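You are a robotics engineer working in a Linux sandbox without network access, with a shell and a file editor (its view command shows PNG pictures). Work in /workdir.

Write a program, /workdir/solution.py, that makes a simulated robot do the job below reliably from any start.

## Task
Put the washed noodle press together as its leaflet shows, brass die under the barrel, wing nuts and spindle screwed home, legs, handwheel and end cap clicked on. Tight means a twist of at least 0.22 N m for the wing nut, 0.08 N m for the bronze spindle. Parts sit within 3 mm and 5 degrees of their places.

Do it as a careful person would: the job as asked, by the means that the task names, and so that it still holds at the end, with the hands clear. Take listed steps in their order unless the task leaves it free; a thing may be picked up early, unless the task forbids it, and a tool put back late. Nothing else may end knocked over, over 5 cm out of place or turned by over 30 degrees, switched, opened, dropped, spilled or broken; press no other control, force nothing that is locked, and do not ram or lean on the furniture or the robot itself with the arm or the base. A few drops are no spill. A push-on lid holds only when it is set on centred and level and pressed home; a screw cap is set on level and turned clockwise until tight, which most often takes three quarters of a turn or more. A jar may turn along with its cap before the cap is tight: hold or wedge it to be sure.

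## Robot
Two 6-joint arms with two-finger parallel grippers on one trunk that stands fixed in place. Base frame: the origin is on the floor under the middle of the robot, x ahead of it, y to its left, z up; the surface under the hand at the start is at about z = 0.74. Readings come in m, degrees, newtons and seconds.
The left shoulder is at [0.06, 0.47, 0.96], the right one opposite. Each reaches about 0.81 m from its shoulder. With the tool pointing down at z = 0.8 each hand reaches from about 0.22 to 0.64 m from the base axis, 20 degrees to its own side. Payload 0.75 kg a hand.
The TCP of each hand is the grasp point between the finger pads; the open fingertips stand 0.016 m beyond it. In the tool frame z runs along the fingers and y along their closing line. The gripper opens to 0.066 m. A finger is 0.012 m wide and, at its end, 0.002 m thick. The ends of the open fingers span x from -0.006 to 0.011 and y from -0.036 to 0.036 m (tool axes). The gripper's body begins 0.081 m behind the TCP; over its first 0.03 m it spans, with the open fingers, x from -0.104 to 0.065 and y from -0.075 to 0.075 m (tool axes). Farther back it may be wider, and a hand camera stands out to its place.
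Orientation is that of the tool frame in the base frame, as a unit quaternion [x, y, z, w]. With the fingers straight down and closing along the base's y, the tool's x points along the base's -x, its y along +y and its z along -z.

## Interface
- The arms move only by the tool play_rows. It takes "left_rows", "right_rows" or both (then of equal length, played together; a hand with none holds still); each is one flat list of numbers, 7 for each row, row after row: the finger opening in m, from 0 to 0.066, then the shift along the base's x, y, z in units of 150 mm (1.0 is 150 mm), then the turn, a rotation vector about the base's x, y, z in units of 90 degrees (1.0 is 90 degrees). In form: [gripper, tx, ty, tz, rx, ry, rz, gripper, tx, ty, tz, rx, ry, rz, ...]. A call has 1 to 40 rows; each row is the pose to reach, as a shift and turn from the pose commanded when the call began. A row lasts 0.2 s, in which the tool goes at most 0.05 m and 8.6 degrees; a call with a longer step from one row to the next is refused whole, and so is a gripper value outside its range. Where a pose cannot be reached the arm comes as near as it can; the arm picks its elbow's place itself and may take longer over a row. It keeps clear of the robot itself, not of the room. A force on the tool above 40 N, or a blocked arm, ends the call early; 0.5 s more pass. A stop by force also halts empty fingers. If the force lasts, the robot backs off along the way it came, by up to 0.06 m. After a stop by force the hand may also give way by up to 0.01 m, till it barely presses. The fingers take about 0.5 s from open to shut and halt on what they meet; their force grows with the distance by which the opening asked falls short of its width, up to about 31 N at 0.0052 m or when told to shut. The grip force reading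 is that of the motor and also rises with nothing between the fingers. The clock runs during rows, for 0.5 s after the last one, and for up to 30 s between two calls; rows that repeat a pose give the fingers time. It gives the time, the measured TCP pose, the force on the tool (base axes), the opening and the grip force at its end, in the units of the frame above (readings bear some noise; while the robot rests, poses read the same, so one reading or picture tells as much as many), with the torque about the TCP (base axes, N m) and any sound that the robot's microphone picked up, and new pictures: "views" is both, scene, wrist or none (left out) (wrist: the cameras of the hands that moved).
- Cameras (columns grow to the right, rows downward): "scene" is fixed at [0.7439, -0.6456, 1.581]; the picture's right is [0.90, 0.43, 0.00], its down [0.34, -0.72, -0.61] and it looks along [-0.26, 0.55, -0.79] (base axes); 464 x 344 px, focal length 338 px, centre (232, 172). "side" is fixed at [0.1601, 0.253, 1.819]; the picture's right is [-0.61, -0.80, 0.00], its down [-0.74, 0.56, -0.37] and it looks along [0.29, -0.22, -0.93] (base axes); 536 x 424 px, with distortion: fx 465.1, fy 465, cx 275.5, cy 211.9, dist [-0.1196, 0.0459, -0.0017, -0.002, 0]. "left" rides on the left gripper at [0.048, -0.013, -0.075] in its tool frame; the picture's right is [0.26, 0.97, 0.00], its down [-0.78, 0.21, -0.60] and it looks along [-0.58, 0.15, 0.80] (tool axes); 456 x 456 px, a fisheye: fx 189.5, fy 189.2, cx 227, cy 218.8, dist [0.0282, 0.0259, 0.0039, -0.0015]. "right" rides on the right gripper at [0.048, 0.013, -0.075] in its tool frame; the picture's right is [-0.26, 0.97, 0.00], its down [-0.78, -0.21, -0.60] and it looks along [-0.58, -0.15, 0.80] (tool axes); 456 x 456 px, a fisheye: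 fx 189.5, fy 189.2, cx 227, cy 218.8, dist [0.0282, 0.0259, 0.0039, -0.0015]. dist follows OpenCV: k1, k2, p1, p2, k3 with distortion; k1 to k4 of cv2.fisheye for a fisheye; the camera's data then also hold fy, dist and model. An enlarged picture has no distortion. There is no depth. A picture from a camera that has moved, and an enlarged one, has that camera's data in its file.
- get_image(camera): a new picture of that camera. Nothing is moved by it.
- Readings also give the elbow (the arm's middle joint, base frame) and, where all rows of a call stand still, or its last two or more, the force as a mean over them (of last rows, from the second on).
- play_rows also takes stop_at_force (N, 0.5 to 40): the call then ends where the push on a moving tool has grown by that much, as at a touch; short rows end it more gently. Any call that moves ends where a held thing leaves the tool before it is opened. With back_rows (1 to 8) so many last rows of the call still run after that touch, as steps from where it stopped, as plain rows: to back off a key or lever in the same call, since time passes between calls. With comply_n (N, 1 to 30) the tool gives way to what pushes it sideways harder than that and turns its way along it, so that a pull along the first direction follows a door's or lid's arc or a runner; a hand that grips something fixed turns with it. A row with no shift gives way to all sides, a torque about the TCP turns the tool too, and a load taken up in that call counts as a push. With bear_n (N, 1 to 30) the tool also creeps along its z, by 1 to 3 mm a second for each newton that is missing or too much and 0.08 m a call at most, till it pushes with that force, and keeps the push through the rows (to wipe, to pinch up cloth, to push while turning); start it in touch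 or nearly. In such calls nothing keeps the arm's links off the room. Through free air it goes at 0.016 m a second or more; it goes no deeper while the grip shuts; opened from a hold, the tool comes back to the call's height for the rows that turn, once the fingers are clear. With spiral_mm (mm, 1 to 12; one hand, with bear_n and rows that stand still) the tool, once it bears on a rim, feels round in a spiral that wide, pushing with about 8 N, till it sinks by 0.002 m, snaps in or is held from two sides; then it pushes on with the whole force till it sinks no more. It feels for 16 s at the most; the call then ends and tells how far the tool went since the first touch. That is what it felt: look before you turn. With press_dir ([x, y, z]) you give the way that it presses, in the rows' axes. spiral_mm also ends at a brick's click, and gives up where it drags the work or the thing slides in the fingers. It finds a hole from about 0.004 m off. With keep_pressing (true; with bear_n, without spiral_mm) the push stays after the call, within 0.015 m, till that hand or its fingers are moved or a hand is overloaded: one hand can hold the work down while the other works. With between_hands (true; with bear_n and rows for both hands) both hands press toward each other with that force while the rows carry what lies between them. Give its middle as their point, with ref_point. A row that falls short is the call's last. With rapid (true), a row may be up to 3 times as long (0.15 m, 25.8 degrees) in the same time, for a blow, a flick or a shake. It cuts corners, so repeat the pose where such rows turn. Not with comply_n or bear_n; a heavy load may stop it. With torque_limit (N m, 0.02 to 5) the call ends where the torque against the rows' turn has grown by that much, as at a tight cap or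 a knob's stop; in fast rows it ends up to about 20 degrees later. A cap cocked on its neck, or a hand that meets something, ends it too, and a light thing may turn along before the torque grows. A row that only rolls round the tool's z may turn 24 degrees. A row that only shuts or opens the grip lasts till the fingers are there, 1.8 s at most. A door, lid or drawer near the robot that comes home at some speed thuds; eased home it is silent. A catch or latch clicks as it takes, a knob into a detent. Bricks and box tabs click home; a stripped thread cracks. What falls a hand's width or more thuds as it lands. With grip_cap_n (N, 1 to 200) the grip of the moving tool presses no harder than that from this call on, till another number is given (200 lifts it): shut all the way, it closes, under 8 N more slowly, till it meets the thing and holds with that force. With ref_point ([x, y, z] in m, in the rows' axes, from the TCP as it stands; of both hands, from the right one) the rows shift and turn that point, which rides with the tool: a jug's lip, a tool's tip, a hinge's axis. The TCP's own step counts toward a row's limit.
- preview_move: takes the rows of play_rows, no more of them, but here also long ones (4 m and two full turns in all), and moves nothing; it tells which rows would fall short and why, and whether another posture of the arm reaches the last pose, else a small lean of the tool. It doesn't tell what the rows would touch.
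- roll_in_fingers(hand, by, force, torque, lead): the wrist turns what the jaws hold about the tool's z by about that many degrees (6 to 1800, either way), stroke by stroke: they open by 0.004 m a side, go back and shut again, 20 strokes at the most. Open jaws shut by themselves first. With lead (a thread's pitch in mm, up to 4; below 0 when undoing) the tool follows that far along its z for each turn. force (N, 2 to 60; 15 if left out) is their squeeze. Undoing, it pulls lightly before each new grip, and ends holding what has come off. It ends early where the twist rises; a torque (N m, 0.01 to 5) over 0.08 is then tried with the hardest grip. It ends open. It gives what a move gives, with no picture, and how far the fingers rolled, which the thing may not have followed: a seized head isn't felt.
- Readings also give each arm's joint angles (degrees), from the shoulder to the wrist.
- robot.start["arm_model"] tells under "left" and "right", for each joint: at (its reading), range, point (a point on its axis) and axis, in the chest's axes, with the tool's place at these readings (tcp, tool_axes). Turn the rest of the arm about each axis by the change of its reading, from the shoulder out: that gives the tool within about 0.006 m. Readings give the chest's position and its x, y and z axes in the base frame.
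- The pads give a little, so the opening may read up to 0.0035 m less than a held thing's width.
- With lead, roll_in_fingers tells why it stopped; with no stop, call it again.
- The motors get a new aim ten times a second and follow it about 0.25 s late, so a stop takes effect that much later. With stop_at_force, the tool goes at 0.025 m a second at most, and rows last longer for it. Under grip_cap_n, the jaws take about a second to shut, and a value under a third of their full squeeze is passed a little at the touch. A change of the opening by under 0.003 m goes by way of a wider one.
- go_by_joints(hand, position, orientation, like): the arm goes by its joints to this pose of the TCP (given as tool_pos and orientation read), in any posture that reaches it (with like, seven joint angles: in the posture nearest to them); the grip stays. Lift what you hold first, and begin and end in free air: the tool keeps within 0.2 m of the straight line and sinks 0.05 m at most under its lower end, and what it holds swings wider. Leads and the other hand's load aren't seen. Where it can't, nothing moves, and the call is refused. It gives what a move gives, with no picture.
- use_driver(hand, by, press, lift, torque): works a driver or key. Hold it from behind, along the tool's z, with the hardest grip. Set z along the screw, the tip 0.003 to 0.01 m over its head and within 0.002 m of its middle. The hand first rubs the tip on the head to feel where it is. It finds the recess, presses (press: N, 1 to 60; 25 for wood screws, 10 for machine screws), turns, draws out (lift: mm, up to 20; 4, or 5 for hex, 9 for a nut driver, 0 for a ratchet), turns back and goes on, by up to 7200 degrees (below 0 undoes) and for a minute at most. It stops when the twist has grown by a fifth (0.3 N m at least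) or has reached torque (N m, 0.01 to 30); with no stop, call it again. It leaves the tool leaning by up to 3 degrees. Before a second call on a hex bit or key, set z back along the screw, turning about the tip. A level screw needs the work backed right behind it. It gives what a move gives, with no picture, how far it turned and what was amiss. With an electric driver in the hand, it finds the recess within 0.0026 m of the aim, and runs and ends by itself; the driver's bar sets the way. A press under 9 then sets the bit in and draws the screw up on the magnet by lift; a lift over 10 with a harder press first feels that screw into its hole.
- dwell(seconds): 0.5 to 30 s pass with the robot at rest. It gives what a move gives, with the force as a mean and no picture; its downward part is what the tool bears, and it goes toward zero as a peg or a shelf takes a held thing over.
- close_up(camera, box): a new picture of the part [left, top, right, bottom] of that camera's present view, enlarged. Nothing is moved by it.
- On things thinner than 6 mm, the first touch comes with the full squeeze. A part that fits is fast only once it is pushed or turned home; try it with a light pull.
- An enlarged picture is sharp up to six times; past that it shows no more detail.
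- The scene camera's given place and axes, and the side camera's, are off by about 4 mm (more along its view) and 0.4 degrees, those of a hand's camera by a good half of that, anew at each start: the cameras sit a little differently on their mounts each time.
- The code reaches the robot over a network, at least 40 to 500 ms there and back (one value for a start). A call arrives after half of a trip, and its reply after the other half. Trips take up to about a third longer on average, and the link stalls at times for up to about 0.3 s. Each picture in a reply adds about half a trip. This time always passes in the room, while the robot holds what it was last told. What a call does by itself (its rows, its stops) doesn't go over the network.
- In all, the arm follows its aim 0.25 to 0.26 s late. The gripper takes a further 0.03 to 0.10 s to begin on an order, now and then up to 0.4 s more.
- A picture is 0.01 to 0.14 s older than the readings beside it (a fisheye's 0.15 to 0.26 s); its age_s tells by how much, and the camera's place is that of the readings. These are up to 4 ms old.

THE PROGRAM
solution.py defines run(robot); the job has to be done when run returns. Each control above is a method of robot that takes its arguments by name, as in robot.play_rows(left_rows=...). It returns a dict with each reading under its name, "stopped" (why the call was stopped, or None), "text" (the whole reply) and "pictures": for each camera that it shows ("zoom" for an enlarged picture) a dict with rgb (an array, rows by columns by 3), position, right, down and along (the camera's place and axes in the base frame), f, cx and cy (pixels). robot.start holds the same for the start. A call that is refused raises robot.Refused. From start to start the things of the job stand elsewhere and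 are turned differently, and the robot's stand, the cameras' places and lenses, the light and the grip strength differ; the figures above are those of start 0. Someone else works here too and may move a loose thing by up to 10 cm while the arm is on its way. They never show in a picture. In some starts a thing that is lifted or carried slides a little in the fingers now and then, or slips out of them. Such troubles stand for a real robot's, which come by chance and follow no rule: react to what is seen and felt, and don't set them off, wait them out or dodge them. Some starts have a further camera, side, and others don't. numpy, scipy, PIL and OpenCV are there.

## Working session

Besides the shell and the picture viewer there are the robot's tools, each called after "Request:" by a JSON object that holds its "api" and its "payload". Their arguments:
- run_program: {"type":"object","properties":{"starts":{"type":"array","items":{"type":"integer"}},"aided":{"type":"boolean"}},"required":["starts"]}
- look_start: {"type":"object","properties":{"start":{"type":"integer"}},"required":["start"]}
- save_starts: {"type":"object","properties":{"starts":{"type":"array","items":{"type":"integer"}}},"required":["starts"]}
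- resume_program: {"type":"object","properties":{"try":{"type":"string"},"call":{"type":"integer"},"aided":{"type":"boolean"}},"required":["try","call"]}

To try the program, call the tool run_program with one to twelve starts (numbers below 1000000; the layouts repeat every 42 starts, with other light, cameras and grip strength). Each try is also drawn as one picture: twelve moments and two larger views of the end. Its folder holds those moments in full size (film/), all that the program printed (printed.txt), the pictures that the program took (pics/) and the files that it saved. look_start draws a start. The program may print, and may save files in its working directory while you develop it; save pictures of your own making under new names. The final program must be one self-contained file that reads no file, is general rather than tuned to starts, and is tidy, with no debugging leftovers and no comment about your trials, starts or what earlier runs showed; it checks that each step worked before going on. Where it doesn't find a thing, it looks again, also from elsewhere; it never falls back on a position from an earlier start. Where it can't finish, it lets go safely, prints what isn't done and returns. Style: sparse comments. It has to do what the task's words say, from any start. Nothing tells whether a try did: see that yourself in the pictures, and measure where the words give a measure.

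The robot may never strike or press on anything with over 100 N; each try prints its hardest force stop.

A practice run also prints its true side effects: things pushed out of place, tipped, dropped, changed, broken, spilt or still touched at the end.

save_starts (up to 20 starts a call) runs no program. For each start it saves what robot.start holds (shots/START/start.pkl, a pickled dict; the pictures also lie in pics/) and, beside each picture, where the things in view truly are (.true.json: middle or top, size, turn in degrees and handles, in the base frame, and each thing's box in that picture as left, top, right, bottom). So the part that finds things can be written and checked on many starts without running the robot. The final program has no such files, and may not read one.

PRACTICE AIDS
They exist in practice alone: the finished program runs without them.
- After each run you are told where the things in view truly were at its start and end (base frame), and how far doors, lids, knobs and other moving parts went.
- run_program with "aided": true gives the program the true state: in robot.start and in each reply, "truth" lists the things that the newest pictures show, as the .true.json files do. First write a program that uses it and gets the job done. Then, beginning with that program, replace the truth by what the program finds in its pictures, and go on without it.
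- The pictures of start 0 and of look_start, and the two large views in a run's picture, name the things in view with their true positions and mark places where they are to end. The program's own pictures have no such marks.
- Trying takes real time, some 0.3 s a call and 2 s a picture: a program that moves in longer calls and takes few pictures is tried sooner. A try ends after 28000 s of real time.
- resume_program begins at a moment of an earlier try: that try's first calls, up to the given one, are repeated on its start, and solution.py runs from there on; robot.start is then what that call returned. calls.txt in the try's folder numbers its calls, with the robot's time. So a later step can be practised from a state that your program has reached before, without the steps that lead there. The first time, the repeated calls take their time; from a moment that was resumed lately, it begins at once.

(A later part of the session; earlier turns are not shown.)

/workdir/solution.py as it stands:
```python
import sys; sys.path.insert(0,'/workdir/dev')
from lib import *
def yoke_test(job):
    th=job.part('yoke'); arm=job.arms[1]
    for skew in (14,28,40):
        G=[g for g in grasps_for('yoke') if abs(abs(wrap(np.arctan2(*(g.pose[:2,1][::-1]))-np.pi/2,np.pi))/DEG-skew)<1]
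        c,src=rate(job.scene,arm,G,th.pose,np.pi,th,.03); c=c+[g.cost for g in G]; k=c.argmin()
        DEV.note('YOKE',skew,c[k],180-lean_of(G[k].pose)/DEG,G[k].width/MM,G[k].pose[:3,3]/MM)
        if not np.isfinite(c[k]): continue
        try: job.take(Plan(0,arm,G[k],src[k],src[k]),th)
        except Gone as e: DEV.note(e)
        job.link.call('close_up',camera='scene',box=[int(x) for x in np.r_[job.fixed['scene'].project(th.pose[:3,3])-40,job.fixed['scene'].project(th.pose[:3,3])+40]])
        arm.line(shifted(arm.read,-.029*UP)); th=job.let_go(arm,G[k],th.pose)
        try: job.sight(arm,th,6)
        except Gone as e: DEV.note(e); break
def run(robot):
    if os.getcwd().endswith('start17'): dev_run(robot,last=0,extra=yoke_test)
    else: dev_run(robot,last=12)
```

```bash
cd /workdir; cat src/g_work.py src/h_job.py
```

```text
# ---------------------------------------------------------------- looking and handling

SURE, PASSABLE = 0.7, 0.6
HOVER = 9 * MM


class Gone(Setback):
    """A thing is not where it was."""


def root(cov):
    return np.linalg.cholesky(cov + np.diag([0.1 * MM] * 3 + [0.02 * DEG] * 3) ** 2)


def moved_pivot(spread, old, new):
    """Errors given as shift and turn about one point, as they look about another."""
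    return np.vstack([spread[:3] - skews(new - old) @ spread[3:], spread[3:]])


def aligned(T, like, period):
    """T turned about its own axis, by what leaves it looking the same, to be nearest to like."""
    turn = yaw_of(inv(T) @ like)
    return spin(T, turn - wrap(turn, period) if period else turn)


class Seat:
    """Where a part goes: its pose, the heights above it where it meets an opening, and what takes it up."""

    def __init__(self, pose, entries=(), host=None, click=False, clear=0.0, force=0):
        self.pose, self.entries, self.host, self.click = pose, [e * MM for e in entries], host, click
        self.force = 24 if click else force
        self.clear = max([clear * MM] + self.entries)


class Workplace:
    """The two arms, the cameras and what is known of the bench."""

    def __init__(self, robot):
        self.link, self.scene = Link(robot), Scene()
        self.arms = [Arm(self.link, hand) for hand in HANDS]
        self.fixed = {name: View(picture) for name, picture in robot.start["pictures"].items() if name not in HANDS}
        self.parks = {arm.hand: self.best_park(arm) for arm in self.arms}
        self.active, self.base = list(self.arms), None

    # ---- moving

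    def best_park(self, arm):
        side = 1 if arm.hand == "left" else -1
        P = grid(np.arange(0.28, 0.72, 0.02), np.arange(-0.44, 0.5, 0.02), BENCH + 0.02).reshape(-1, 3)

        def hides(T):
            bodies = arm_bodies(arm.shoulder, arm.joints(T))
            return sum((2 if name == "scene" else 1) * (view.hidden(P, bodies) & view.inside(view.project(P))).sum() for name, view in self.fixed.items())

        parks = [frame(arm.shoulder + [0.24 * np.cos(a), 0.24 * np.sin(a), 0.1], tool_turn(a, 0)) for a in side * DEG * np.array([-20, 10, 55, -50, -80])]
        return min(parks, key=hides)

    def travel(self, arm, goal):
        for other in self.active:
            if other is not arm:
                self.park(other)
        self.active = [arm]
        load = (arm.held.shape, arm.held.pose) if arm.held else None
        arm.follow(route(self.scene, arm, goal, max(arm.opening, arm.width), load), learn=False)

    def park(self, arm):
        if arm in self.active:
            arm.follow(route(self.scene, arm, arm.true_of(self.parks[arm.hand]), arm.width), learn=False)
            self.active = [a for a in self.active if a is not arm]

    def standoff(self, arm, aim, width, target):
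        """The shift from a grasp to a pose in free air that a clear straight way leads to."""
        back, lengths, choices = -aim[:3, 2], np.arange(0.005, 0.16, 0.005), []
        for k, way in enumerate(unit([UP, UP + back, back, back * [1, 1, 0] + 0.4 * UP])):
            poses = np.array([shifted(aim, way * d) for d in lengths])
            tight = np.minimum.accumulate(self.scene.room(arm, poses, width, target=target))
            loose = self.scene.room(arm, poses, width, close=False)
            merit = 2 * np.minimum(tight, 0.011) + np.minimum(loose, 0.015) - 0.05 * lengths - 0.0004 * k
            merit[(lengths < 0.03) | (arm.margin(poses) < 0)] -= 1
            choices.append((merit.max(), way * lengths[merit.argmax()]))
        return max(choices, key=lambda c: c[0])[1]

    # ---- finding

    def tiles(self, name):
        """Enlarged pictures of the whole bench from a fixed camera."""
        lens = self.fixed[name]
        P = np.concatenate([grid(np.linspace(*WORK_AREA[:, 0], 20), np.linspace(*WORK_AREA[:, 1], 40), z) for z in (BENCH, BENCH + 0.06)])
        uv = lens.project(P.reshape(-1, 3))
        uv = uv[lens.inside(uv, 0)]
        size, views = lens.size / 2.6, []
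        if len(uv) < 50:
            return views
        low, high = uv.min(0), np.maximum(uv.max(0), uv.min(0) + size)
        counts = np.ceil((high - low) / (size - 6)).astype(int)
        for corner in itertools.product(*(np.linspace(low[k], high[k] - size[k], counts[k]) for k in (0, 1))):
            box = np.r_[corner, corner + size]
            if np.all((uv > box[:2]) & (uv < box[2:]), 1).sum() > 12:
                box = np.clip(box, 0, np.tile(lens.size, 2)).astype(int).tolist()
                views.append(View(self.link.call("close_up", camera=name, box=box)["pictures"]["zoom"]))
        for view in views:
            view.pose = lens.pose @ inv(lens.given) @ view.given
            view.blockers = [b for arm in self.arms for b in arm_bodies(arm.shoulder, arm.angles)]
        return views

    def fixed_views(self):
        for arm in self.arms:
            self.park(arm)
        return {name: views for name in self.fixed for views in [self.tiles(name)] if views}

    def find_base(self, groups):
        fits = []
        for views in groups.values():
            for score, T in search([Sheet(views)], KINDS["base"])[:1]:
                fit = fit_body(views, SHAPES["base"], T, spread_of([4, 4, 0], [0, 0, 2]))
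                DEV.note("base", score, fit.quality, fit.count)  # dev
                if score > PASSABLE and fit.quality > 0.45:
                    fits.append(fit)
        if not fits:
            return False
        best = max(fits, key=lambda f: f.quality * f.count).pose
        agreeing = [gap(best, f.pose) for f in fits if abs(gap(best, f.pose)[5]) < 3 * DEG]
        self.base = Thing(KINDS["base"], nudged(best, np.mean(agreeing, 0)))
        self.base.fitted = True
        for name, views in groups.items():
            before = views[0].pose.copy()
            fit = fit_camera(views, [self.base.body], before, spread_of(6, 0.45))
            self.fixed[name].pose = fit.pose @ inv(before) @ self.fixed[name].pose
        return True

    def claim(self, sheets, thing):
        self.scene.things.append(thing)
        for sheet in sheets:
            sheet.cover(*thing.body)

    def find_all(self, groups, least):
        """Searches the pictures for every part; tells the names of those not found."""
        sheets, missing = [Sheet(views) for views in groups], []
        self.scene.things = []
        self.claim(sheets, self.base)
        for kind in list(KINDS.values())[1:]:
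            found = []
            for score, T in search(sheets, kind):
                if score > least and len(found) < kind.count and self.vacant(kind, T):
                    DEV.note("found", kind.name, score, T[:2, 3], yaw_of(T) / DEG, quiet=True)  # dev
                    found.append(Thing(kind, T))
                    self.claim(sheets, found[-1])
                    if kind.name == "seal":
                        self.claim(sheets, Thing(None, flat(*T[:2, 3], BENCH), SHAPES["stand"]))
            missing += [kind.name] * (kind.count - len(found)) * (kind.name != "holder")
        self.scene.map_clutter(sheets)
        return missing

    def vacant(self, kind, T):
        P = apply(T, kind.inner)
        return all(t.shape.distance(apply(inv(t.pose), P)).min() > -1 * MM for t in self.scene.things)

    def locate(self, arm, views, tool, things):
        """The true pose of the hand, from known things in its pictures."""
        q = arm.angles
        spread = 1.3 * root(arm.misreading.predict(q)[1] + np.diag([0.6 * MM] * 3 + [0.2 * DEG] * 3) ** 2)
        rest = [(t.shape, t.pose, 2 * MM) for t in self.scene.things if t not in things]
        fit = fit_camera(views, [t.body for t in things], tool, spread, rest)
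        DEV.note("locate", fit.quality, fit.count, gap(tool, fit.pose) / UNITS)  # dev
        if fit.quality < 0.4 or fit.count < 50:
            return None
        loose = 0.0 if all(t.fitted for t in things) else 1.5 * MM
        arm.misreading.add(q, gap(arm.read, fit.pose), fit.cov + np.diag([loose, loose, loose, 0, 0, 0]) ** 2)
        return fit.pose

    def overlook(self, arm, centre, height, tilt, swing=0.0, sharp=False):
        """Looks down on a part of the bench; gives the pictures once the hand's pose in them is known."""
        out = unit((centre - arm.shoulder) * [1, 1, 0])
        T = frame(centre * [1, 1, 0] + UP * (BENCH + height), tool_turn(np.arctan2(out[1], out[0]) + swing, tilt))
        while arm.margin(T) < 0.02 and norm(T[:3, 3] - arm.shoulder) > 0.3:
            T = shifted(T, -0.01 * out)
        while self.scene.room(arm, T, OPEN, close=False)[0] < 0.025 and T[2, 3] < BENCH + 0.36:
            T = shifted(T, 0.015 * UP - 0.008 * out)
        arm.opening = OPEN
        self.travel(arm, T)
        spots = [centre + rot(UP * a) @ out * 0.07 for a in (-2.2, 2.2)] if sharp else []
        views, tool = arm.views(*[(spot, 0.13) for spot in spots], whole=True)
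        found = self.locate(arm, views, tool, self.scene.things)
        DEV.show("overlook", views[-1:], [t.body for t in self.scene.things])  # dev
        return views if found is not None else None

    def survey(self):
        for arm in self.arms:
            arm.resync()
        groups = self.fixed_views()
        if not self.find_base(groups):
            raise Setback("the press base is not to be seen")
        groups = list(groups.values())
        missing = self.find_all(groups, SURE)
        DEV.note("missing", missing)  # dev
        axis = self.base.pose[:3, 3]
        for arm in self.arms:
            side = 1 if arm.hand == "left" else -1
            for centre, height, tilt, swing in ((axis + [-0.08, side * 0.08, 0], 0.22, 12, 0), (axis + [-0.07, side * 0.07, 0], 0.18, 32, 25 * side),
                                                (np.array([0.42, side * 0.24, BENCH]), 0.2, 12, -25 * side)):
                self.overlook(arm, centre, height, tilt * DEG, swing * DEG)
        for spots in (((0.4, 0.36), (0.62, 0.3), (0.42, 0.1), (0.42, -0.1), (0.62, -0.28), (0.4, -0.34)), ((0.5, -0.4), (0.5, -0.15), (0.5, 0.15), (0.5, 0.43))):
            if missing:
                looks = [self.overlook(self.arms[y < 0], np.array([x, y, BENCH]), 0.22, 0.0, sharp=True) for x, y in spots]
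                groups += [views for views in looks if views]
                missing = self.find_all(groups, SURE)
        if missing:
            missing = self.find_all(groups, PASSABLE)
        if missing:
            raise Setback("not found: " + ", ".join(missing))

    def painted(self, views, thing, T):
        """How well the colour at T suits the thing."""
        view = views[0]
        P = apply(T, thing.kind.inner)
        P = P[view.inside(view.project(P)) & ~view.hidden(P, self.scene.covers(thing))]
        bench = bench_colour(view)
        return float(paint_match(tones_of(view.colours(P), bench), thing.kind.paint).mean()) if len(P) > 5 and bench is not None else 0.5

    def sight(self, arm, thing, doubt):
        """Where a thing on the bench seems to stand from the hand's believed pose."""
        centre = apply(thing.pose, thing.shape.middle)
        views, tool = arm.views((centre, thing.shape.radius + 0.022))
        own = spread_of([doubt, doubt, 0.3], [0, 0, doubt * 0.03 / thing.kind.size * bool(thing.kind.period)])
        hand = moved_pivot(1.2 * root(arm.misreading.predict(arm.angles)[1]), tool[:3, 3], centre)
        fit = fit_body(views, thing.shape, thing.pose, root(own @ own.T + hand @ hand.T), self.scene.covers(thing), most=70)
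        paint = self.painted(views, thing, fit.pose)
        DEV.note("sight", thing.name, fit.quality, fit.count, paint, gap(thing.pose, fit.pose) / UNITS)  # dev
        DEV.show("sight", views, [(thing.shape, fit.pose)])  # dev
        if fit.quality < 0.42:
            raise Gone(f"the {thing.name} is not where it was")
        upright = flat(*fit.pose[:2, 3], thing.pose[2, 3], yaw_of(fit.pose))
        true = upright @ inv(fit.pose) @ tool
        cov = moved_pivot(root(fit.cov + own @ own.T + np.diag([2 * MM, 2 * MM, 0.3 * MM, 0, 0, 3 * DEG]) ** 2), centre, tool[:3, 3])
        arm.misreading.add(arm.angles, gap(arm.read, true), cov @ cov.T)
        thing.pose = upright
        return true

    # ---- taking and setting down

    def steer(self, arm, tool, aim):
        """The read pose that brings the hand from its true pose now, tool, to aim."""
        return arm.read_of(nudged(aim, gap(tool, arm.true_of(arm.read))))

    def take(self, plan, thing):
        arm, grasp = plan.arm, plan.grasp
        aim = plan.source @ grasp.pose
        away = self.standoff(arm, aim, grasp.opening, thing)
        arm.opening = grasp.opening
        self.travel(arm, shifted(aim, away))
        tool = self.sight(arm, thing, 4)
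        aim = aligned(thing.pose, plan.source, thing.kind.period) @ grasp.pose
        arm.line(self.steer(arm, tool, shifted(aim, 0.85 * away)), self.steer(arm, tool, shifted(aim, 3 * MM * UP)))
        tool = self.sight(arm, thing, 1)
        aim = self.steer(arm, tool, aligned(thing.pose, plan.source, thing.kind.period) @ grasp.pose)
        arm.line(aim)
        DEV.note("at grasp", gap(aim, arm.read) / UNITS)  # dev
        arm.grip(min(grasp.opening, grasp.width + 5 * MM), 0.0, force=grasp.force)
        DEV.note("width", arm.width / MM, arm.reading("gripper_force"))  # dev
        if not -4.5 * MM - grasp.give < arm.width - grasp.width < 3 * MM + grasp.give / 2:
            raise Setback(f"the fingers missed the {thing.name}")
        miss = gap(aim, arm.read)
        arm.held = Thing(thing.kind, inv(nudged(grasp.pose, np.r_[plan.source[:3, :3].T @ miss[:3] * [1, 0, 1], 0, 0, 0])))
        arm.held.pose[1, 3] = inv(grasp.pose)[1, 3]
        self.scene.things.remove(thing)
        arm.line(shifted(arm.read, 0.028 * UP), learn=False)
        views, tool = arm.views((apply(arm.true_of(arm.read) @ arm.held.pose, thing.shape.middle), thing.shape.radius + 0.012))
        self.feel(arm, views, tool, 2.0)

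    def feel(self, arm, views, tool, doubt):
        """Measures how the held thing lies in the hand."""
        held = arm.held
        T = tool @ held.pose
        turn = np.kron(np.eye(2), tool[:3, :3])
        spread = moved_pivot(turn @ spread_of([doubt, 0.4 * doubt, doubt], [0.5 * doubt, 1.5 * doubt, 0.5 * doubt]), tool[:3, 3], apply(T, held.shape.middle))
        if held.kind.period:
            spread = np.c_[spread, np.r_[0, 0, 0, T[:3, 2]] * doubt * (3 if held.name != "yoke" else 0.3) * DEG]
        fit = fit_body(views, held.shape, T, spread, self.scene.covers(), most=50)
        pose = inv(tool) @ (fit.pose if held.kind.period else aligned(fit.pose, T, 0))
        DEV.note("feel", fit.quality, fit.count, gap(held.pose, pose) / UNITS)  # dev
        DEV.show("feel", views, [(held.shape, fit.pose)])  # dev
        if fit.quality < 0.35:
            raise Gone(f"the {held.name} is not in the hand as it should be")
        held.pose = pose

    def measure(self, arm, seat, doubt):
        """The hand's true pose by the seat, with the held thing and the seat measured in the same pictures."""
        held = arm.held
        centre = (apply(arm.true_of(arm.read) @ held.pose, held.shape.middle) + seat.pose[:3, 3] + UP * seat.clear) / 2
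        views, tool = arm.views((centre, held.shape.radius + 0.03), whole=True)
        self.feel(arm, views[:1], tool, doubt)
        for view in views:
            view.blockers.append((held.shape, tool @ held.pose, 1 * MM))
        true = self.locate(arm, views, tool, [t for t in self.scene.things if t.fitted or not seat.host])
        if true is None:
            raise Setback("the press can't be made out from here")
        if seat.host:
            host = seat.host
            fit = fit_body(views[:1], host.shape, host.pose, spread_of([0.6, 0.6, 0.3], 0), self.scene.covers(host))
            DEV.note("host", fit.quality, fit.count, gap(host.pose, fit.pose)[:3] / MM)  # dev
            if fit.quality > 0.4:
                true = shifted(true, host.pose[:3, 3] - fit.pose[:3, 3])
        DEV.show("measure", views, [t.body for t in self.scene.things] + [(held.shape, true @ held.pose)])  # dev
        return true

    def lower(self, arm, seated, entries):
        """Lowers the hand to a read pose, feeling round wherever the thing stands on a rim."""
        def left():
            return arm.read[2, 3] - seated[2, 3]

        for stop in [max(e - 4.5 * MM, -1.5 * MM) for e in entries] + [-1.5 * MM]:
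            if left() < max(stop, 0) + 1 * MM:
                continue
            aim = shifted(seated, stop * UP)
            arm.line(aim, pace=3 * MM, learn=False)
            DEV.note("lowered", stop / MM, gap(seated, arm.read) / UNITS)  # dev
            for radius in (1.3 * MM, 2.2 * MM, 3.2 * MM):
                if left() < max(stop, 0) + 1.8 * MM:
                    break
                circle = [np.array([np.cos(a), np.sin(a), 0]) * radius * min(1, a / 2) for a in np.arange(1, 19) * np.pi / 7]
                arm.follow([arm.joints(shifted(aim, d - 2 * MM * UP)) for d in circle + [np.zeros(3)]], learn=False)
                DEV.note("wiggled", radius / MM, gap(seated, arm.read) / UNITS)  # dev
            else:
                if left() > max(stop, 0) + 1.8 * MM:
                    return False
        return True

    def clicked(self, since):
        """Whether the last that was heard of a catch, after so many sounds, is that it took."""
        return [s for s in self.link.sounds[since:] if s in ("snap", "pop")][-1:] == ["snap"]

    def press(self, arm, since, most):
        """Presses down, harder by steps until a catch takes, and eases off slowly."""
        q, force = arm.angles, 0.0
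        for level in (6, 11, 17, 24):
            if self.clicked(since) or level > most:
                break
            arm.push(q, [-UP * f for f in np.linspace(force, level, 5)[1:]])
            q, force = arm.angles, level
            DEV.note("pressed", force, arm.reading("ft_force"))  # dev
        if force:
            arm.push(q, [-UP * f for f in np.linspace(force, 1.5, int(force / 2) + 2)[1:]])

    def put(self, plan, seat):
        arm, held = plan.arm, plan.arm.held
        since = len(self.link.sounds)
        goal = aligned(seat.pose, plan.goal, held.kind.period)
        high = UP * (seat.clear + HOVER)
        self.travel(arm, shifted(goal, high + 5 * MM * UP) @ inv(held.pose))
        for k in range(4):
            tool = self.measure(arm, seat, 0.7 if k else 1.5)
            aim = goal @ inv(held.pose)
            miss = gap(tool @ held.pose, goal)
            DEV.note("hover", miss / UNITS)  # dev
            if k and norm(miss[:2]) < 2 * MM and norm(miss[3:]) < 2 * DEG:
                break
            arm.line(self.steer(arm, tool, shifted(aim, high)))
        seated = self.steer(arm, tool, aim)
        for k in range(3):
            arm.line(shifted(seated, UP * (seat.clear + (4 - k) * MM)))
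            miss = gap(seated, arm.read)
            DEV.note("above", miss / UNITS)  # dev
            if norm(miss[:2]) < 0.6 * MM:
                break
        inside = self.lower(arm, seated, seat.entries)
        if seat.force:
            self.press(arm, since, seat.force)
            DEV.note("clicked", self.clicked(since), gap(seated, arm.read) / UNITS)  # dev
        DEV.note("inside", inside)  # dev
        return goal

    def let_go(self, arm, grasp, pose):
        thing, arm.held = arm.held, None
        thing.pose = pose
        self.scene.things.append(thing)
        arm.grip(grasp.release)
        away = self.standoff(arm, arm.true_of(arm.read), grasp.release, thing)
        arm.line(shifted(arm.read, away), learn=False)
        return thing

    def inspect(self, arm, thing):
        """How far a fitted thing seems to be from its pose."""
        centre = apply(thing.pose, thing.shape.middle)
        views, tool = arm.views((centre, thing.shape.radius + 0.03), whole=True)
        self.locate(arm, views, tool, [t for t in self.scene.things if t.fitted and t is not thing])
        fit = fit_body(views[:1], thing.shape, thing.pose, spread_of([1.5, 1.5, 3], [4, 4, 4 * bool(thing.kind.period)]), self.scene.covers(thing))
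        DEV.note("inspect", thing.name, fit.quality, fit.count, gap(thing.pose, fit.pose) / UNITS)  # dev
        DEV.show("inspect", views[:1], [(thing.shape, fit.pose)])  # dev
        return fit

    def fit(self, thing, seat):
        """Brings a thing to its seat, by way of the bench if need be."""
        for _ in range(3):
            plan = plan_move(self.scene, self.arms, thing, seat.pose, seat.clear + HOVER)
            DEV.note("PLAN", thing.name, plan.arm.hand, plan.cost, plan.resting, "tilt", 180 - lean_of(plan.grasp.pose) / DEG, plan.goal[:2, 3])  # dev
            self.take(plan, thing)
            thing = self.let_go(plan.arm, plan.grasp, self.put(plan, Seat(plan.goal) if plan.resting else seat))
            if not plan.resting:
                thing.fitted = True
                self.inspect(plan.arm, thing)
                return thing
# ---------------------------------------------------------------- the job

class Job(Workplace):
    def at(self, x, y, z):
        """A pose on the press, in mm from the foot of its axis."""
        return self.base.pose @ frame(np.array([x, y + AXIS_Y, z]) * MM)

    def loose(self, name):
        return [t for t in self.scene.named(name) if not t.fitted]

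    def part(self, name):
        return self.scene.named(name)[0]

    def fit_leg(self):
        legs = [t.pose[:3, 3] for t in self.scene.named("leg") if t.fitted]
        seats = [T for T in (self.at(x, y, 16) for x, y in PEGS) if all(norm(T[:3, 3] - p) > 0.01 for p in legs)]
        seat = max(seats, key=lambda T: min(norm(T[:3, 3] - arm.shoulder) for arm in self.arms))
        leg = min(self.loose("leg"), key=lambda t: norm(t.pose[:3, 3] - self.arms[0].shoulder))
        self.fit(leg, Seat(seat, [16], self.base, click=True))

    def steps(self):
        def simple(name, x, y, z, entries, host, **options):
            return name, lambda: self.fit(self.loose(name)[0], Seat(self.at(x, y, z), entries, self.part(host), **options))

        return [("leg", self.fit_leg)] * 4 + [
            simple("dish", 0, 0, 16, [4], "base"),
            simple("table", 0, 0, 76, [11], "base", force=6),
            simple("seal", 0, 0, 84, [10], "table"),
            simple("brass die", 0, 0, 84, [10], "table"),
            simple("barrel", 0, 0, 89, [5], "table", clear=13),
            simple("piston", 0, 0, 102, [57], "barrel"),
            simple("lid", 0, 0, 152, [26, 7], "piston"),
            simple("yoke", 0, 0, 184, [26], "table"),
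            simple("black die", -RING_X, RING_Y - AXIS_Y, 16, [5], "base"),
            simple("white die", RING_X, RING_Y - AXIS_Y, 16, [5], "base"),
        ]
```

```bash
cd /workdir; cat dev/lib.py dev/ed.py dev/mont.py dev/s7.py dev/s8.py; ls runs | tail -30; ls dev/fake; ls shots | wc -l; df -h /workdir | tail -1
```

```text
import pickle,sys,glob,os,time,traceback
class Dev:
    calls=0; n=0; t=0; job=None; shots=True; trace=[]
    def call(s,name,args,reply):
        s.calls+=1; s.t=reply.get('t',s.t)
        txt=reply['text']
        for line in txt.split('\n'):
            if any(w in line.lower() for w in('heard','stopped','reach')): s.note('  >>',line[:160])
        if 'truth' in reply: s.truth=reply['truth']
    def note(s,*a,quiet=False):
        f=lambda x: '['+' '.join(f'{v:.3f}' if np.abs(x).max()<1 and len(x)<3 else f'{v:.1f}' for v in x)+']' if isinstance(x,np.ndarray) else f'{x:.2f}' if isinstance(x,(float,np.floating)) else str(x)
        open('log.txt','a').write(f'{s.calls} {s.t:.0f}s '+' '.join(map(f,a))+'\n')
    def show(s,name,views,bodies):
        if not s.shots: return
        os.makedirs('dbg',exist_ok=True)
        for k,v in enumerate(views): cv2.imwrite(f'dbg/{s.calls:04d}_{name}{k}.jpg',draw(v,bodies,1.3))
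        pickle.dump(([ (v.rgb,{k:x for k,x in v.__dict__.items() if k not in('rgb','_slopes','blockers')},[(SNAME.get(id(b[0])),)+b[1:] for b in v.blockers]) for v in views],[(SNAME.get(id(b[0])),b[1]) for b in bodies]),open(f'dbg/{s.calls:04d}_{name}.pkl','wb')) if os.environ.get('KEEP') else None
DEV=Dev()
for _f in sorted(glob.glob('/workdir/src/[a-z]_*.py')): exec(compile(open(_f).read(),_f,'exec'))
UNITS=np.array([MM]*3+[DEG]*3)
ALLSH={**SHAPES,'f-':FINGER_SHAPES[-1],'f+':FINGER_SHAPES[1],'body':BODY_SHAPE,'limb':LIMB}; SNAME={id(v):k for k,v in ALLSH.items()}
np.set_printoptions(suppress=True,linewidth=200,precision=2)
from mont import mont
def draw(v,bodies,scale=1.5,others=(),im=None,col=(0,0,255)):
    if im is None: im=cv2.resize(v.rgb[:,:,::-1],None,fx=scale,fy=scale,interpolation=cv2.INTER_CUBIC)
    for s,T in bodies:
        P,D=v.visible_edges(s,T,[(o,p,-.12*MM) for o,p in bodies if p is not T]+list(others))
        if not len(P): continue
        for u in (v.project(P)+.5)*scale-.5: cv2.circle(im,tuple(int(round(a*8)) for a in u),7,col,-1,cv2.LINE_AA,3)
    return im
def readpose(r,h): return frame(r[h+'_tool_pos'],Rotation.from_quat(r[h+'_orientation']).as_matrix())
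SH={'left':np.array([.06,.47,.96]),'right':np.array([.06,-.47,.96])}
class Pk(pickle.Pickler):
    def persistent_id(s,o):
        if isinstance(o,Shape): return ('s',SNAME[id(o)])
        if isinstance(o,Kind): return ('k',o.name)
        if o is getattr(s,'robot',s): return ('r',0)
class Un(pickle.Unpickler):
    def persistent_load(s,p): return ALLSH[p[1]] if p[0]=='s' else KINDS[p[1]] if p[0]=='k' else s.robot
def save_state(job,k):
    sc=job.scene; keep=sc.apart,sc.height,sc.bare; sc.apart,sc.height,sc.bare=[a.astype(np.float16) for a in keep]
    pics=job.link.last.pop('pictures',None)
    with open(f'state_{k}.pkl','wb') as f: p=Pk(f); p.robot=job.link.robot; p.dump((job,k,DEV.calls,DEV.t))
    sc.apart,sc.height,sc.bare=keep; DEV.note('STATE',k,'call',DEV.calls)
def load_state(path,robot=None):
    with open(path,'rb') as f: u=Un(f); u.robot=robot; job,k,calls,t=u.load()
    sc=job.scene; sc.apart,sc.height,sc.bare=[a.astype(np.float32) for a in (sc.apart,sc.height,sc.bare)]
    return job,k,calls,t
def dev_run(robot,last=99,resume=None,extra=None):
    t0=time.time()
    try:
        if resume:
            job,first,DEV.calls,DEV.t=load_state(resume,robot); job.link.last.update(robot.start)
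        else:
            job=Job(robot); job.survey(); first=0
        DEV.job=job
        for k,(name,step) in enumerate(job.steps()):
            if k<first: continue
            save_state(job,k)
            if k>=last: break
            DEV.note('=== STEP',k,name); step()
        else: save_state(job,k+1)
        if extra: extra(job)
        msg='ok'
    except Exception as e:
        DEV.note('FAIL',traceback.format_exc()); msg='FAIL '+repr(e)[:100]
    print(msg,f'calls {DEV.calls} t {DEV.t:.0f} real {time.time()-t0:.0f} cpu {time.process_time():.0f}')
def ed(f,*pairs):
    p='/workdir/src/'+f if not f.startswith('/') else f; s=open(p).read()
    for a,b in zip(pairs[::2],pairs[1::2]):
        if isinstance(a,tuple):
            i=s.index(a[0]); j=s.index(a[1],i+1) if a[1] else len(s); s=s[:i]+b+s[j:]
        else:
            assert s.count(a)==1,(s.count(a),a); s=s.replace(a,b)
    open(p,'w').write(s)
import sys,cv2,numpy as np
def mont(fs,cols,w,out='/tmp/m.png',label=True):
    ims=[]
    for f in fs:
        a=cv2.imread(f) if isinstance(f,str) else f
        a=cv2.resize(a,(w,int(round(a.shape[0]*w/a.shape[1]))),interpolation=cv2.INTER_AREA if a.shape[1]>w else cv2.INTER_CUBIC)
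        if isinstance(f,str) and label: cv2.putText(a,f.split('/')[-1][:-4],(3,14),0,.5,(0,255,255),1)
        ims.append(a)
    h=max(a.shape[0] for a in ims)
    ims=[np.pad(a,((0,h-a.shape[0]),(0,0),(0,0))) for a in ims]
    while len(ims)%cols: ims.append(ims[0]*0)
    cv2.imwrite(out,np.vstack([np.hstack(ims[i:i+cols]) for i in range(0,len(ims),cols)]))
if __name__=='__main__': mont(sys.argv[3:],int(sys.argv[1]),int(sys.argv[2]))
from s3 import truth_bodies
from lib import *
class FR:
    Refused=KeyError
def fake(s):
    D=pickle.load(open(f'/workdir/runs/012_start{s}/survey.pkl','rb')); r=FR(); r.start=D['start']; job=Job(r)
    groups={c:[View(p) for p in ps[1:]] for c,ps in D['fixed'].items()}
    q={a.hand:a.joints(frame([.2,sg*.66,1.06],tool_turn(sg*.93,0))) for a,sg in zip(job.arms,(1,-1))}
    for vs in groups.values():
        for v in vs: v.blockers=[b for a in job.arms for b in arm_bodies(a.shoulder,q[a.hand])]
    assert job.find_base(groups); miss=job.find_all(list(groups.values()),.64)
    print(s,'missing',miss,{h:round(np.arctan2(*(T[:2,3]-SH[h][:2])[::-1])/DEG) for h,T in job.parks.items()},end=' ')
    for w in D['wrist']:
        job.link.last.update(w['last']); arm=job.arms[w['h']=='right']; tool=arm.true_of(arm.read); v=View(w['pics'][0]); v.pose=tool@arm.mount; v.blockers=hand_bodies(tool,arm.width,.0015)
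        T=job.locate(arm,[v],tool,job.scene.things); print('X' if T is None else f'{norm(gap(tool,T)[:3])/MM:.0f}/{norm(gap(tool,T)[3:])/DEG:.1f}',end=' ')
    print(); job.link.robot=r; save_state(job,f'f{s}')
if __name__=='__main__':
    os.makedirs('/workdir/dev/fake',exist_ok=True); os.chdir('/workdir/dev/fake')
    for s in sys.argv[1].split(','): fake(int(s))
from lib import *
os.chdir('/workdir/dev/fake')
for s in sys.argv[1].split(','):
    job=load_state(f'state_f{s}.pkl')[0]; sc=job.scene; out=[]; t0=time.time()
    legs=sorted([job.at(x,y,16) for x,y in PEGS],key=lambda T:-min(norm(T[:3,3]-a.shoulder) for a in job.arms))
    L=[('leg',T,16,None) for T in legs]+[(n,job.at(x,y,z),c,p) for n,x,y,z,c,p in (('dish',0,0,16,4,None),('table',0,0,76,11,None),('seal',0,0,84,10,None),('brass die',0,0,84,10,None),('barrel',0,0,89,13,None),('piston',0,0,102,57,None),('lid',0,0,152,26,None),('yoke',0,0,184,26,None),('wing nut',58,0,207,3,0),('wing nut',-58,0,207,3,0),('spindle',0,0,198,0,None),('handwheel',0,0,226,29,None),('end cap',0,0,243,12,None),('black die',-40,-85,16,5,None),('white die',40,-85,16,5,None))]
    for n,goal,c,per in L:
        if not job.loose(n): out.append(n+' none'); continue
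        th=min(job.loose(n),key=lambda t:norm(t.pose[:3,3]-job.arms[0].shoulder)); txt=n[:5]+':'
        for _ in range(3):
            try: p=plan_move(sc,job.arms,th,goal,c*MM+HOVER,per)
            except Setback: txt+='XXXX(%.0f,%.0f)'%tuple(min(norm((T[:3,3]-a.shoulder)[:2]) for a in job.arms)*100 for T in(th.pose,goal)); th.pose=goal; break
            txt+=f'{p.arm.hand[0]}{180-lean_of(p.grasp.pose)/DEG:.0f}/{p.cost:.0f}'+'>'*p.resting; th.pose=p.goal
            if not p.resting: break
        th.fitted=True; out.append(txt)
        if n=='spindle': th.pose=job.at(0,0,178)
        if n=='wing nut': th.pose=shifted(th.pose,-.009*UP)
    print(s,f'({time.time()-t0:.0f}s)',[round(norm((job.at(0,0,0)[:3,3]-a.shoulder)[:2]),2) for a in job.arms],round(yaw_of(job.base.pose)/DEG),' '.join(out),flush=True)
006_start2
006_start3
007_start0
008_start0
008_start10
008_start4
009_start0
009_start4
010_start4
011_start4
012_start0
012_start1
012_start12
012_start14
012_start15
012_start17
012_start18
012_start2
012_start3
012_start5
012_start7
012_start9
013_start0
013_start15
013_start5
014_start0
014_start15
014_start17
014_start18
014_start7
log.txt
state_f0.pkl
state_f1.pkl
state_f12.pkl
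state_f14.pkl
state_f15.pkl
state_f17.pkl
state_f18.pkl
state_f2.pkl
state_f3.pkl
state_f5.pkl
state_f7.pkl
state_f9.pkl
20
/dev/vda        252G  3.3G   78G   4% /
```

View /workdir/start0/pics/000_scene.png

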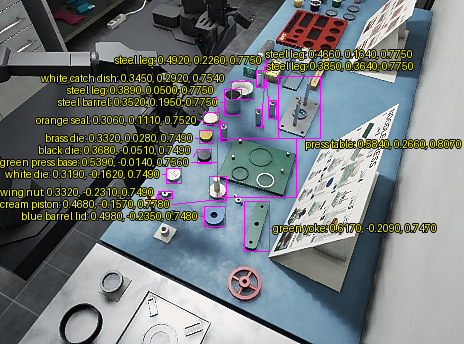

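```bash
cd /workdir; ls pics | head; ls /tmp/*.png | head -50; ls runs/014_start0 runs/014_start0/pics | head -60; tail -60 runs/014_start0/log.txt
```

```text
/tmp/m.png
/tmp/m2.png
runs/014_start0:
calls.txt
dbg
film
film.png
log.txt
pics
printed.txt
solution.py
state_0.pkl
state_1.pkl
state_10.pkl
state_11.pkl
state_2.pkl
state_3.pkl
state_4.pkl
state_5.pkl
state_6.pkl
state_7.pkl
state_8.pkl
state_9.pkl

runs/014_start0/pics:
000_left.json
000_left.png
000_right.json
000_right.png
000_scene.json
000_scene.png
000_side.json
000_side.png
006_zoom.json
006_zoom.png
007_zoom.json
007_zoom.png
009_zoom.json
009_zoom.png
010_zoom.json
010_zoom.png
011_zoom.json
011_zoom.png
012_zoom.json
012_zoom.png
013_zoom.json
013_zoom.png
014_zoom.json
014_zoom.png
015_zoom.json
015_zoom.png
016_zoom.json
016_zoom.png
017_zoom.json
017_zoom.png
018_zoom.json
018_zoom.png
019_zoom.json
019_zoom.png
021_zoom.json
021_zoom.png
022_zoom.json
377 762s inside True
382 768s locate 0.71 734 [0.3 -0.6 0.4 -0.0 0.1 0.2]
382 768s inspect piston 0.72 41 [-1.1 0.8 0.9 0.9 -0.0 -0.0]
382 768s STATE 10 call 382
382 768s === STEP 10 lid
382 768s PLAN lid right 8.94 False tilt 45.00 [0.533 0.013]
385 777s sight lid 0.70 172 0.36 [1.3 -0.8 -0.5 -0.5 -0.3 -0.0]
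388 782s sight lid 0.67 168 0.00 [-0.2 0.2 0.0 -0.0 -0.0 -0.0]
389 784s at grasp [-0.1 0.4 -0.7 -0.2 -0.0 0.1]
390 786s width 55.70 30.60
393 790s feel 0.57 155 [-0.7 -0.3 1.0 0.2 0.4 -0.2]
397 800s feel 0.67 142 [-0.7 -0.2 2.1 -0.3 -1.3 0.3]
397 800s locate 0.66 733 [0.5 0.3 -0.6 -0.2 0.2 -0.0]
397 800s host 0.58 23 [-0.8 0.2 -0.2]
397 800s hover [-1.4 -0.8 -33.7 -0.3 0.4 0.1]
401 804s feel 0.65 151 [0.1 0.1 -0.2 -0.0 0.0 0.0]
401 804s locate 0.66 805 [0.0 -0.1 0.7 0.0 0.1 -0.0]
401 804s host 0.63 44 [-1.3 -0.0 -0.3]
401 804s hover [-0.2 -0.8 -40.3 -0.3 0.1 -0.1]
402 808s above [-0.8 -0.6 26.1 -0.2 0.1 0.2]
403 809s above [-0.2 -0.1 27.1 -0.3 0.3 -0.0]
404 811s lowered 21.50 [1.3 1.3 25.7 0.2 -0.6 0.3]
405 815s wiggled 1.30 [1.0 0.2 24.9 0.1 -0.4 0.1]
406 820s wiggled 2.20 [-0.6 0.2 20.7 0.0 0.1 -0.1]
407 823s lowered 2.50 [0.6 -0.6 6.6 0.1 -0.0 0.0]
408 828s wiggled 1.30 [1.8 -0.2 6.4 0.4 -0.5 -0.1]
409 832s wiggled 2.20 [1.3 -0.5 6.1 0.2 -0.2 -0.1]
410 837s wiggled 3.20 [0.6 -1.6 3.2 0.4 -0.2 -0.1]
411 839s lowered -1.50 [1.0 -1.0 3.1 0.2 -0.6 0.2]
412 844s wiggled 1.30 [2.3 -0.8 1.9 0.4 -0.4 0.0]
413 849s wiggled 2.20 [2.1 -0.2 2.0 0.4 -0.3 -0.2]
414 854s wiggled 3.20 [1.5 -0.4 2.0 0.3 -0.6 -0.1]
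414 854s inside False
419 859s locate 0.67 731 [1.0 0.6 -0.0 -0.1 0.2 -0.0]
419 859s inspect lid 0.81 101 [0.4 0.1 -0.1 0.3 -0.3 0.0]
419 859s STATE 11 call 419
419 859s === STEP 11 yoke
419 859s PLAN yoke right 34.82 True tilt 30.00 [0.420 -0.190]
422 880s sight yoke 0.72 196 0.08 [-0.3 -1.3 1.0 -0.1 0.1 0.1]
425 884s sight yoke 0.75 195 0.04 [-0.0 0.4 0.3 0.3 0.0 0.1]
426 886s at grasp [-0.7 -0.3 -0.5 -0.2 0.1 -0.1]
427 888s width 35.90 31.30
430 892s feel 0.31 154 [-1.6 -0.1 0.5 -0.3 -2.0 -1.3]
430 892s FAIL Traceback (most recent call last):
  File "/workdir/dev/lib.py", line 61, in dev_run
    DEV.note('=== STEP',k,name); step()
                                 ~~~~^^
  File "/workdir/src/h_job.py", line 23, in <lambda>
    return name, lambda: self.fit(self.loose(name)[0], Seat(self.at(x, y, z), entries, self.part(host), **options))
                         ~~~~~~~~^^^^^^^^^^^^^^^^^^^^^^^^^^^^^^^^^^^^^^^^^^^^^^^^^^^^^^^^^^^^^^^^^^^^^^^^^^^^^^^^^^
  File "/workdir/src/g_work.py", line 396, in fit
    self.take(plan, thing)
    ~~~~~~~~~^^^^^^^^^^^^^
  File "/workdir/src/g_work.py", line 268, in take
    self.feel(arm, views, tool, 2.0)
    ~~~~~~~~~^^^^^^^^^^^^^^^^^^^^^^^
  File "/workdir/src/g_work.py", line 283, in feel
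    raise Gone(f"the {held.name} is not in the hand as it should be")
lib.Gone: the yoke is not in the hand as it should be
```

```bash
cd /workdir; ls runs | head -30; for d in runs/001* runs/002* ; do echo $d; ls $d | head -20; ls $d/pics | grep png | head -40 | tr '\n' ' '; done; cat runs/001*/solution.py | head -40
```

```text
002_start0
003_start0
004_start0
005_start0
006_start0
006_start1
006_start2
006_start3
007_start0
008_start0
008_start10
008_start4
009_start0
009_start4
010_start4
011_start4
012_start0
012_start1
012_start12
012_start14
012_start15
012_start17
012_start18
012_start2
012_start3
012_start5
012_start7
012_start9
013_start0
013_start15
runs/001*
runs/002_start0
base.png
calls.txt
film
film.png
leaf.png
leaf1.png
leaf2.png
leaf3.png
leaf4.png
leaf5.png
leaf6.png
parts.png
pics
printed.txt
rleaf.png
rparts.png
scene.png
solution.py
table.png
000_left.png 000_right.png 000_scene.png 000_side.png 001_zoom.png 002_zoom.png 003_zoom.png 004_zoom.png 005_zoom.png 006_zoom.png 007_zoom.png 008_zoom.png 009_zoom.png 010_zoom.png 012_zoom.png 013_zoom.png 014_zoom.png ls: cannot access 'runs/001*': No such file or directory
ls: cannot access 'runs/001*/pics': No such file or directory
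cat: 'runs/001*/solution.py': No such file or directory
```

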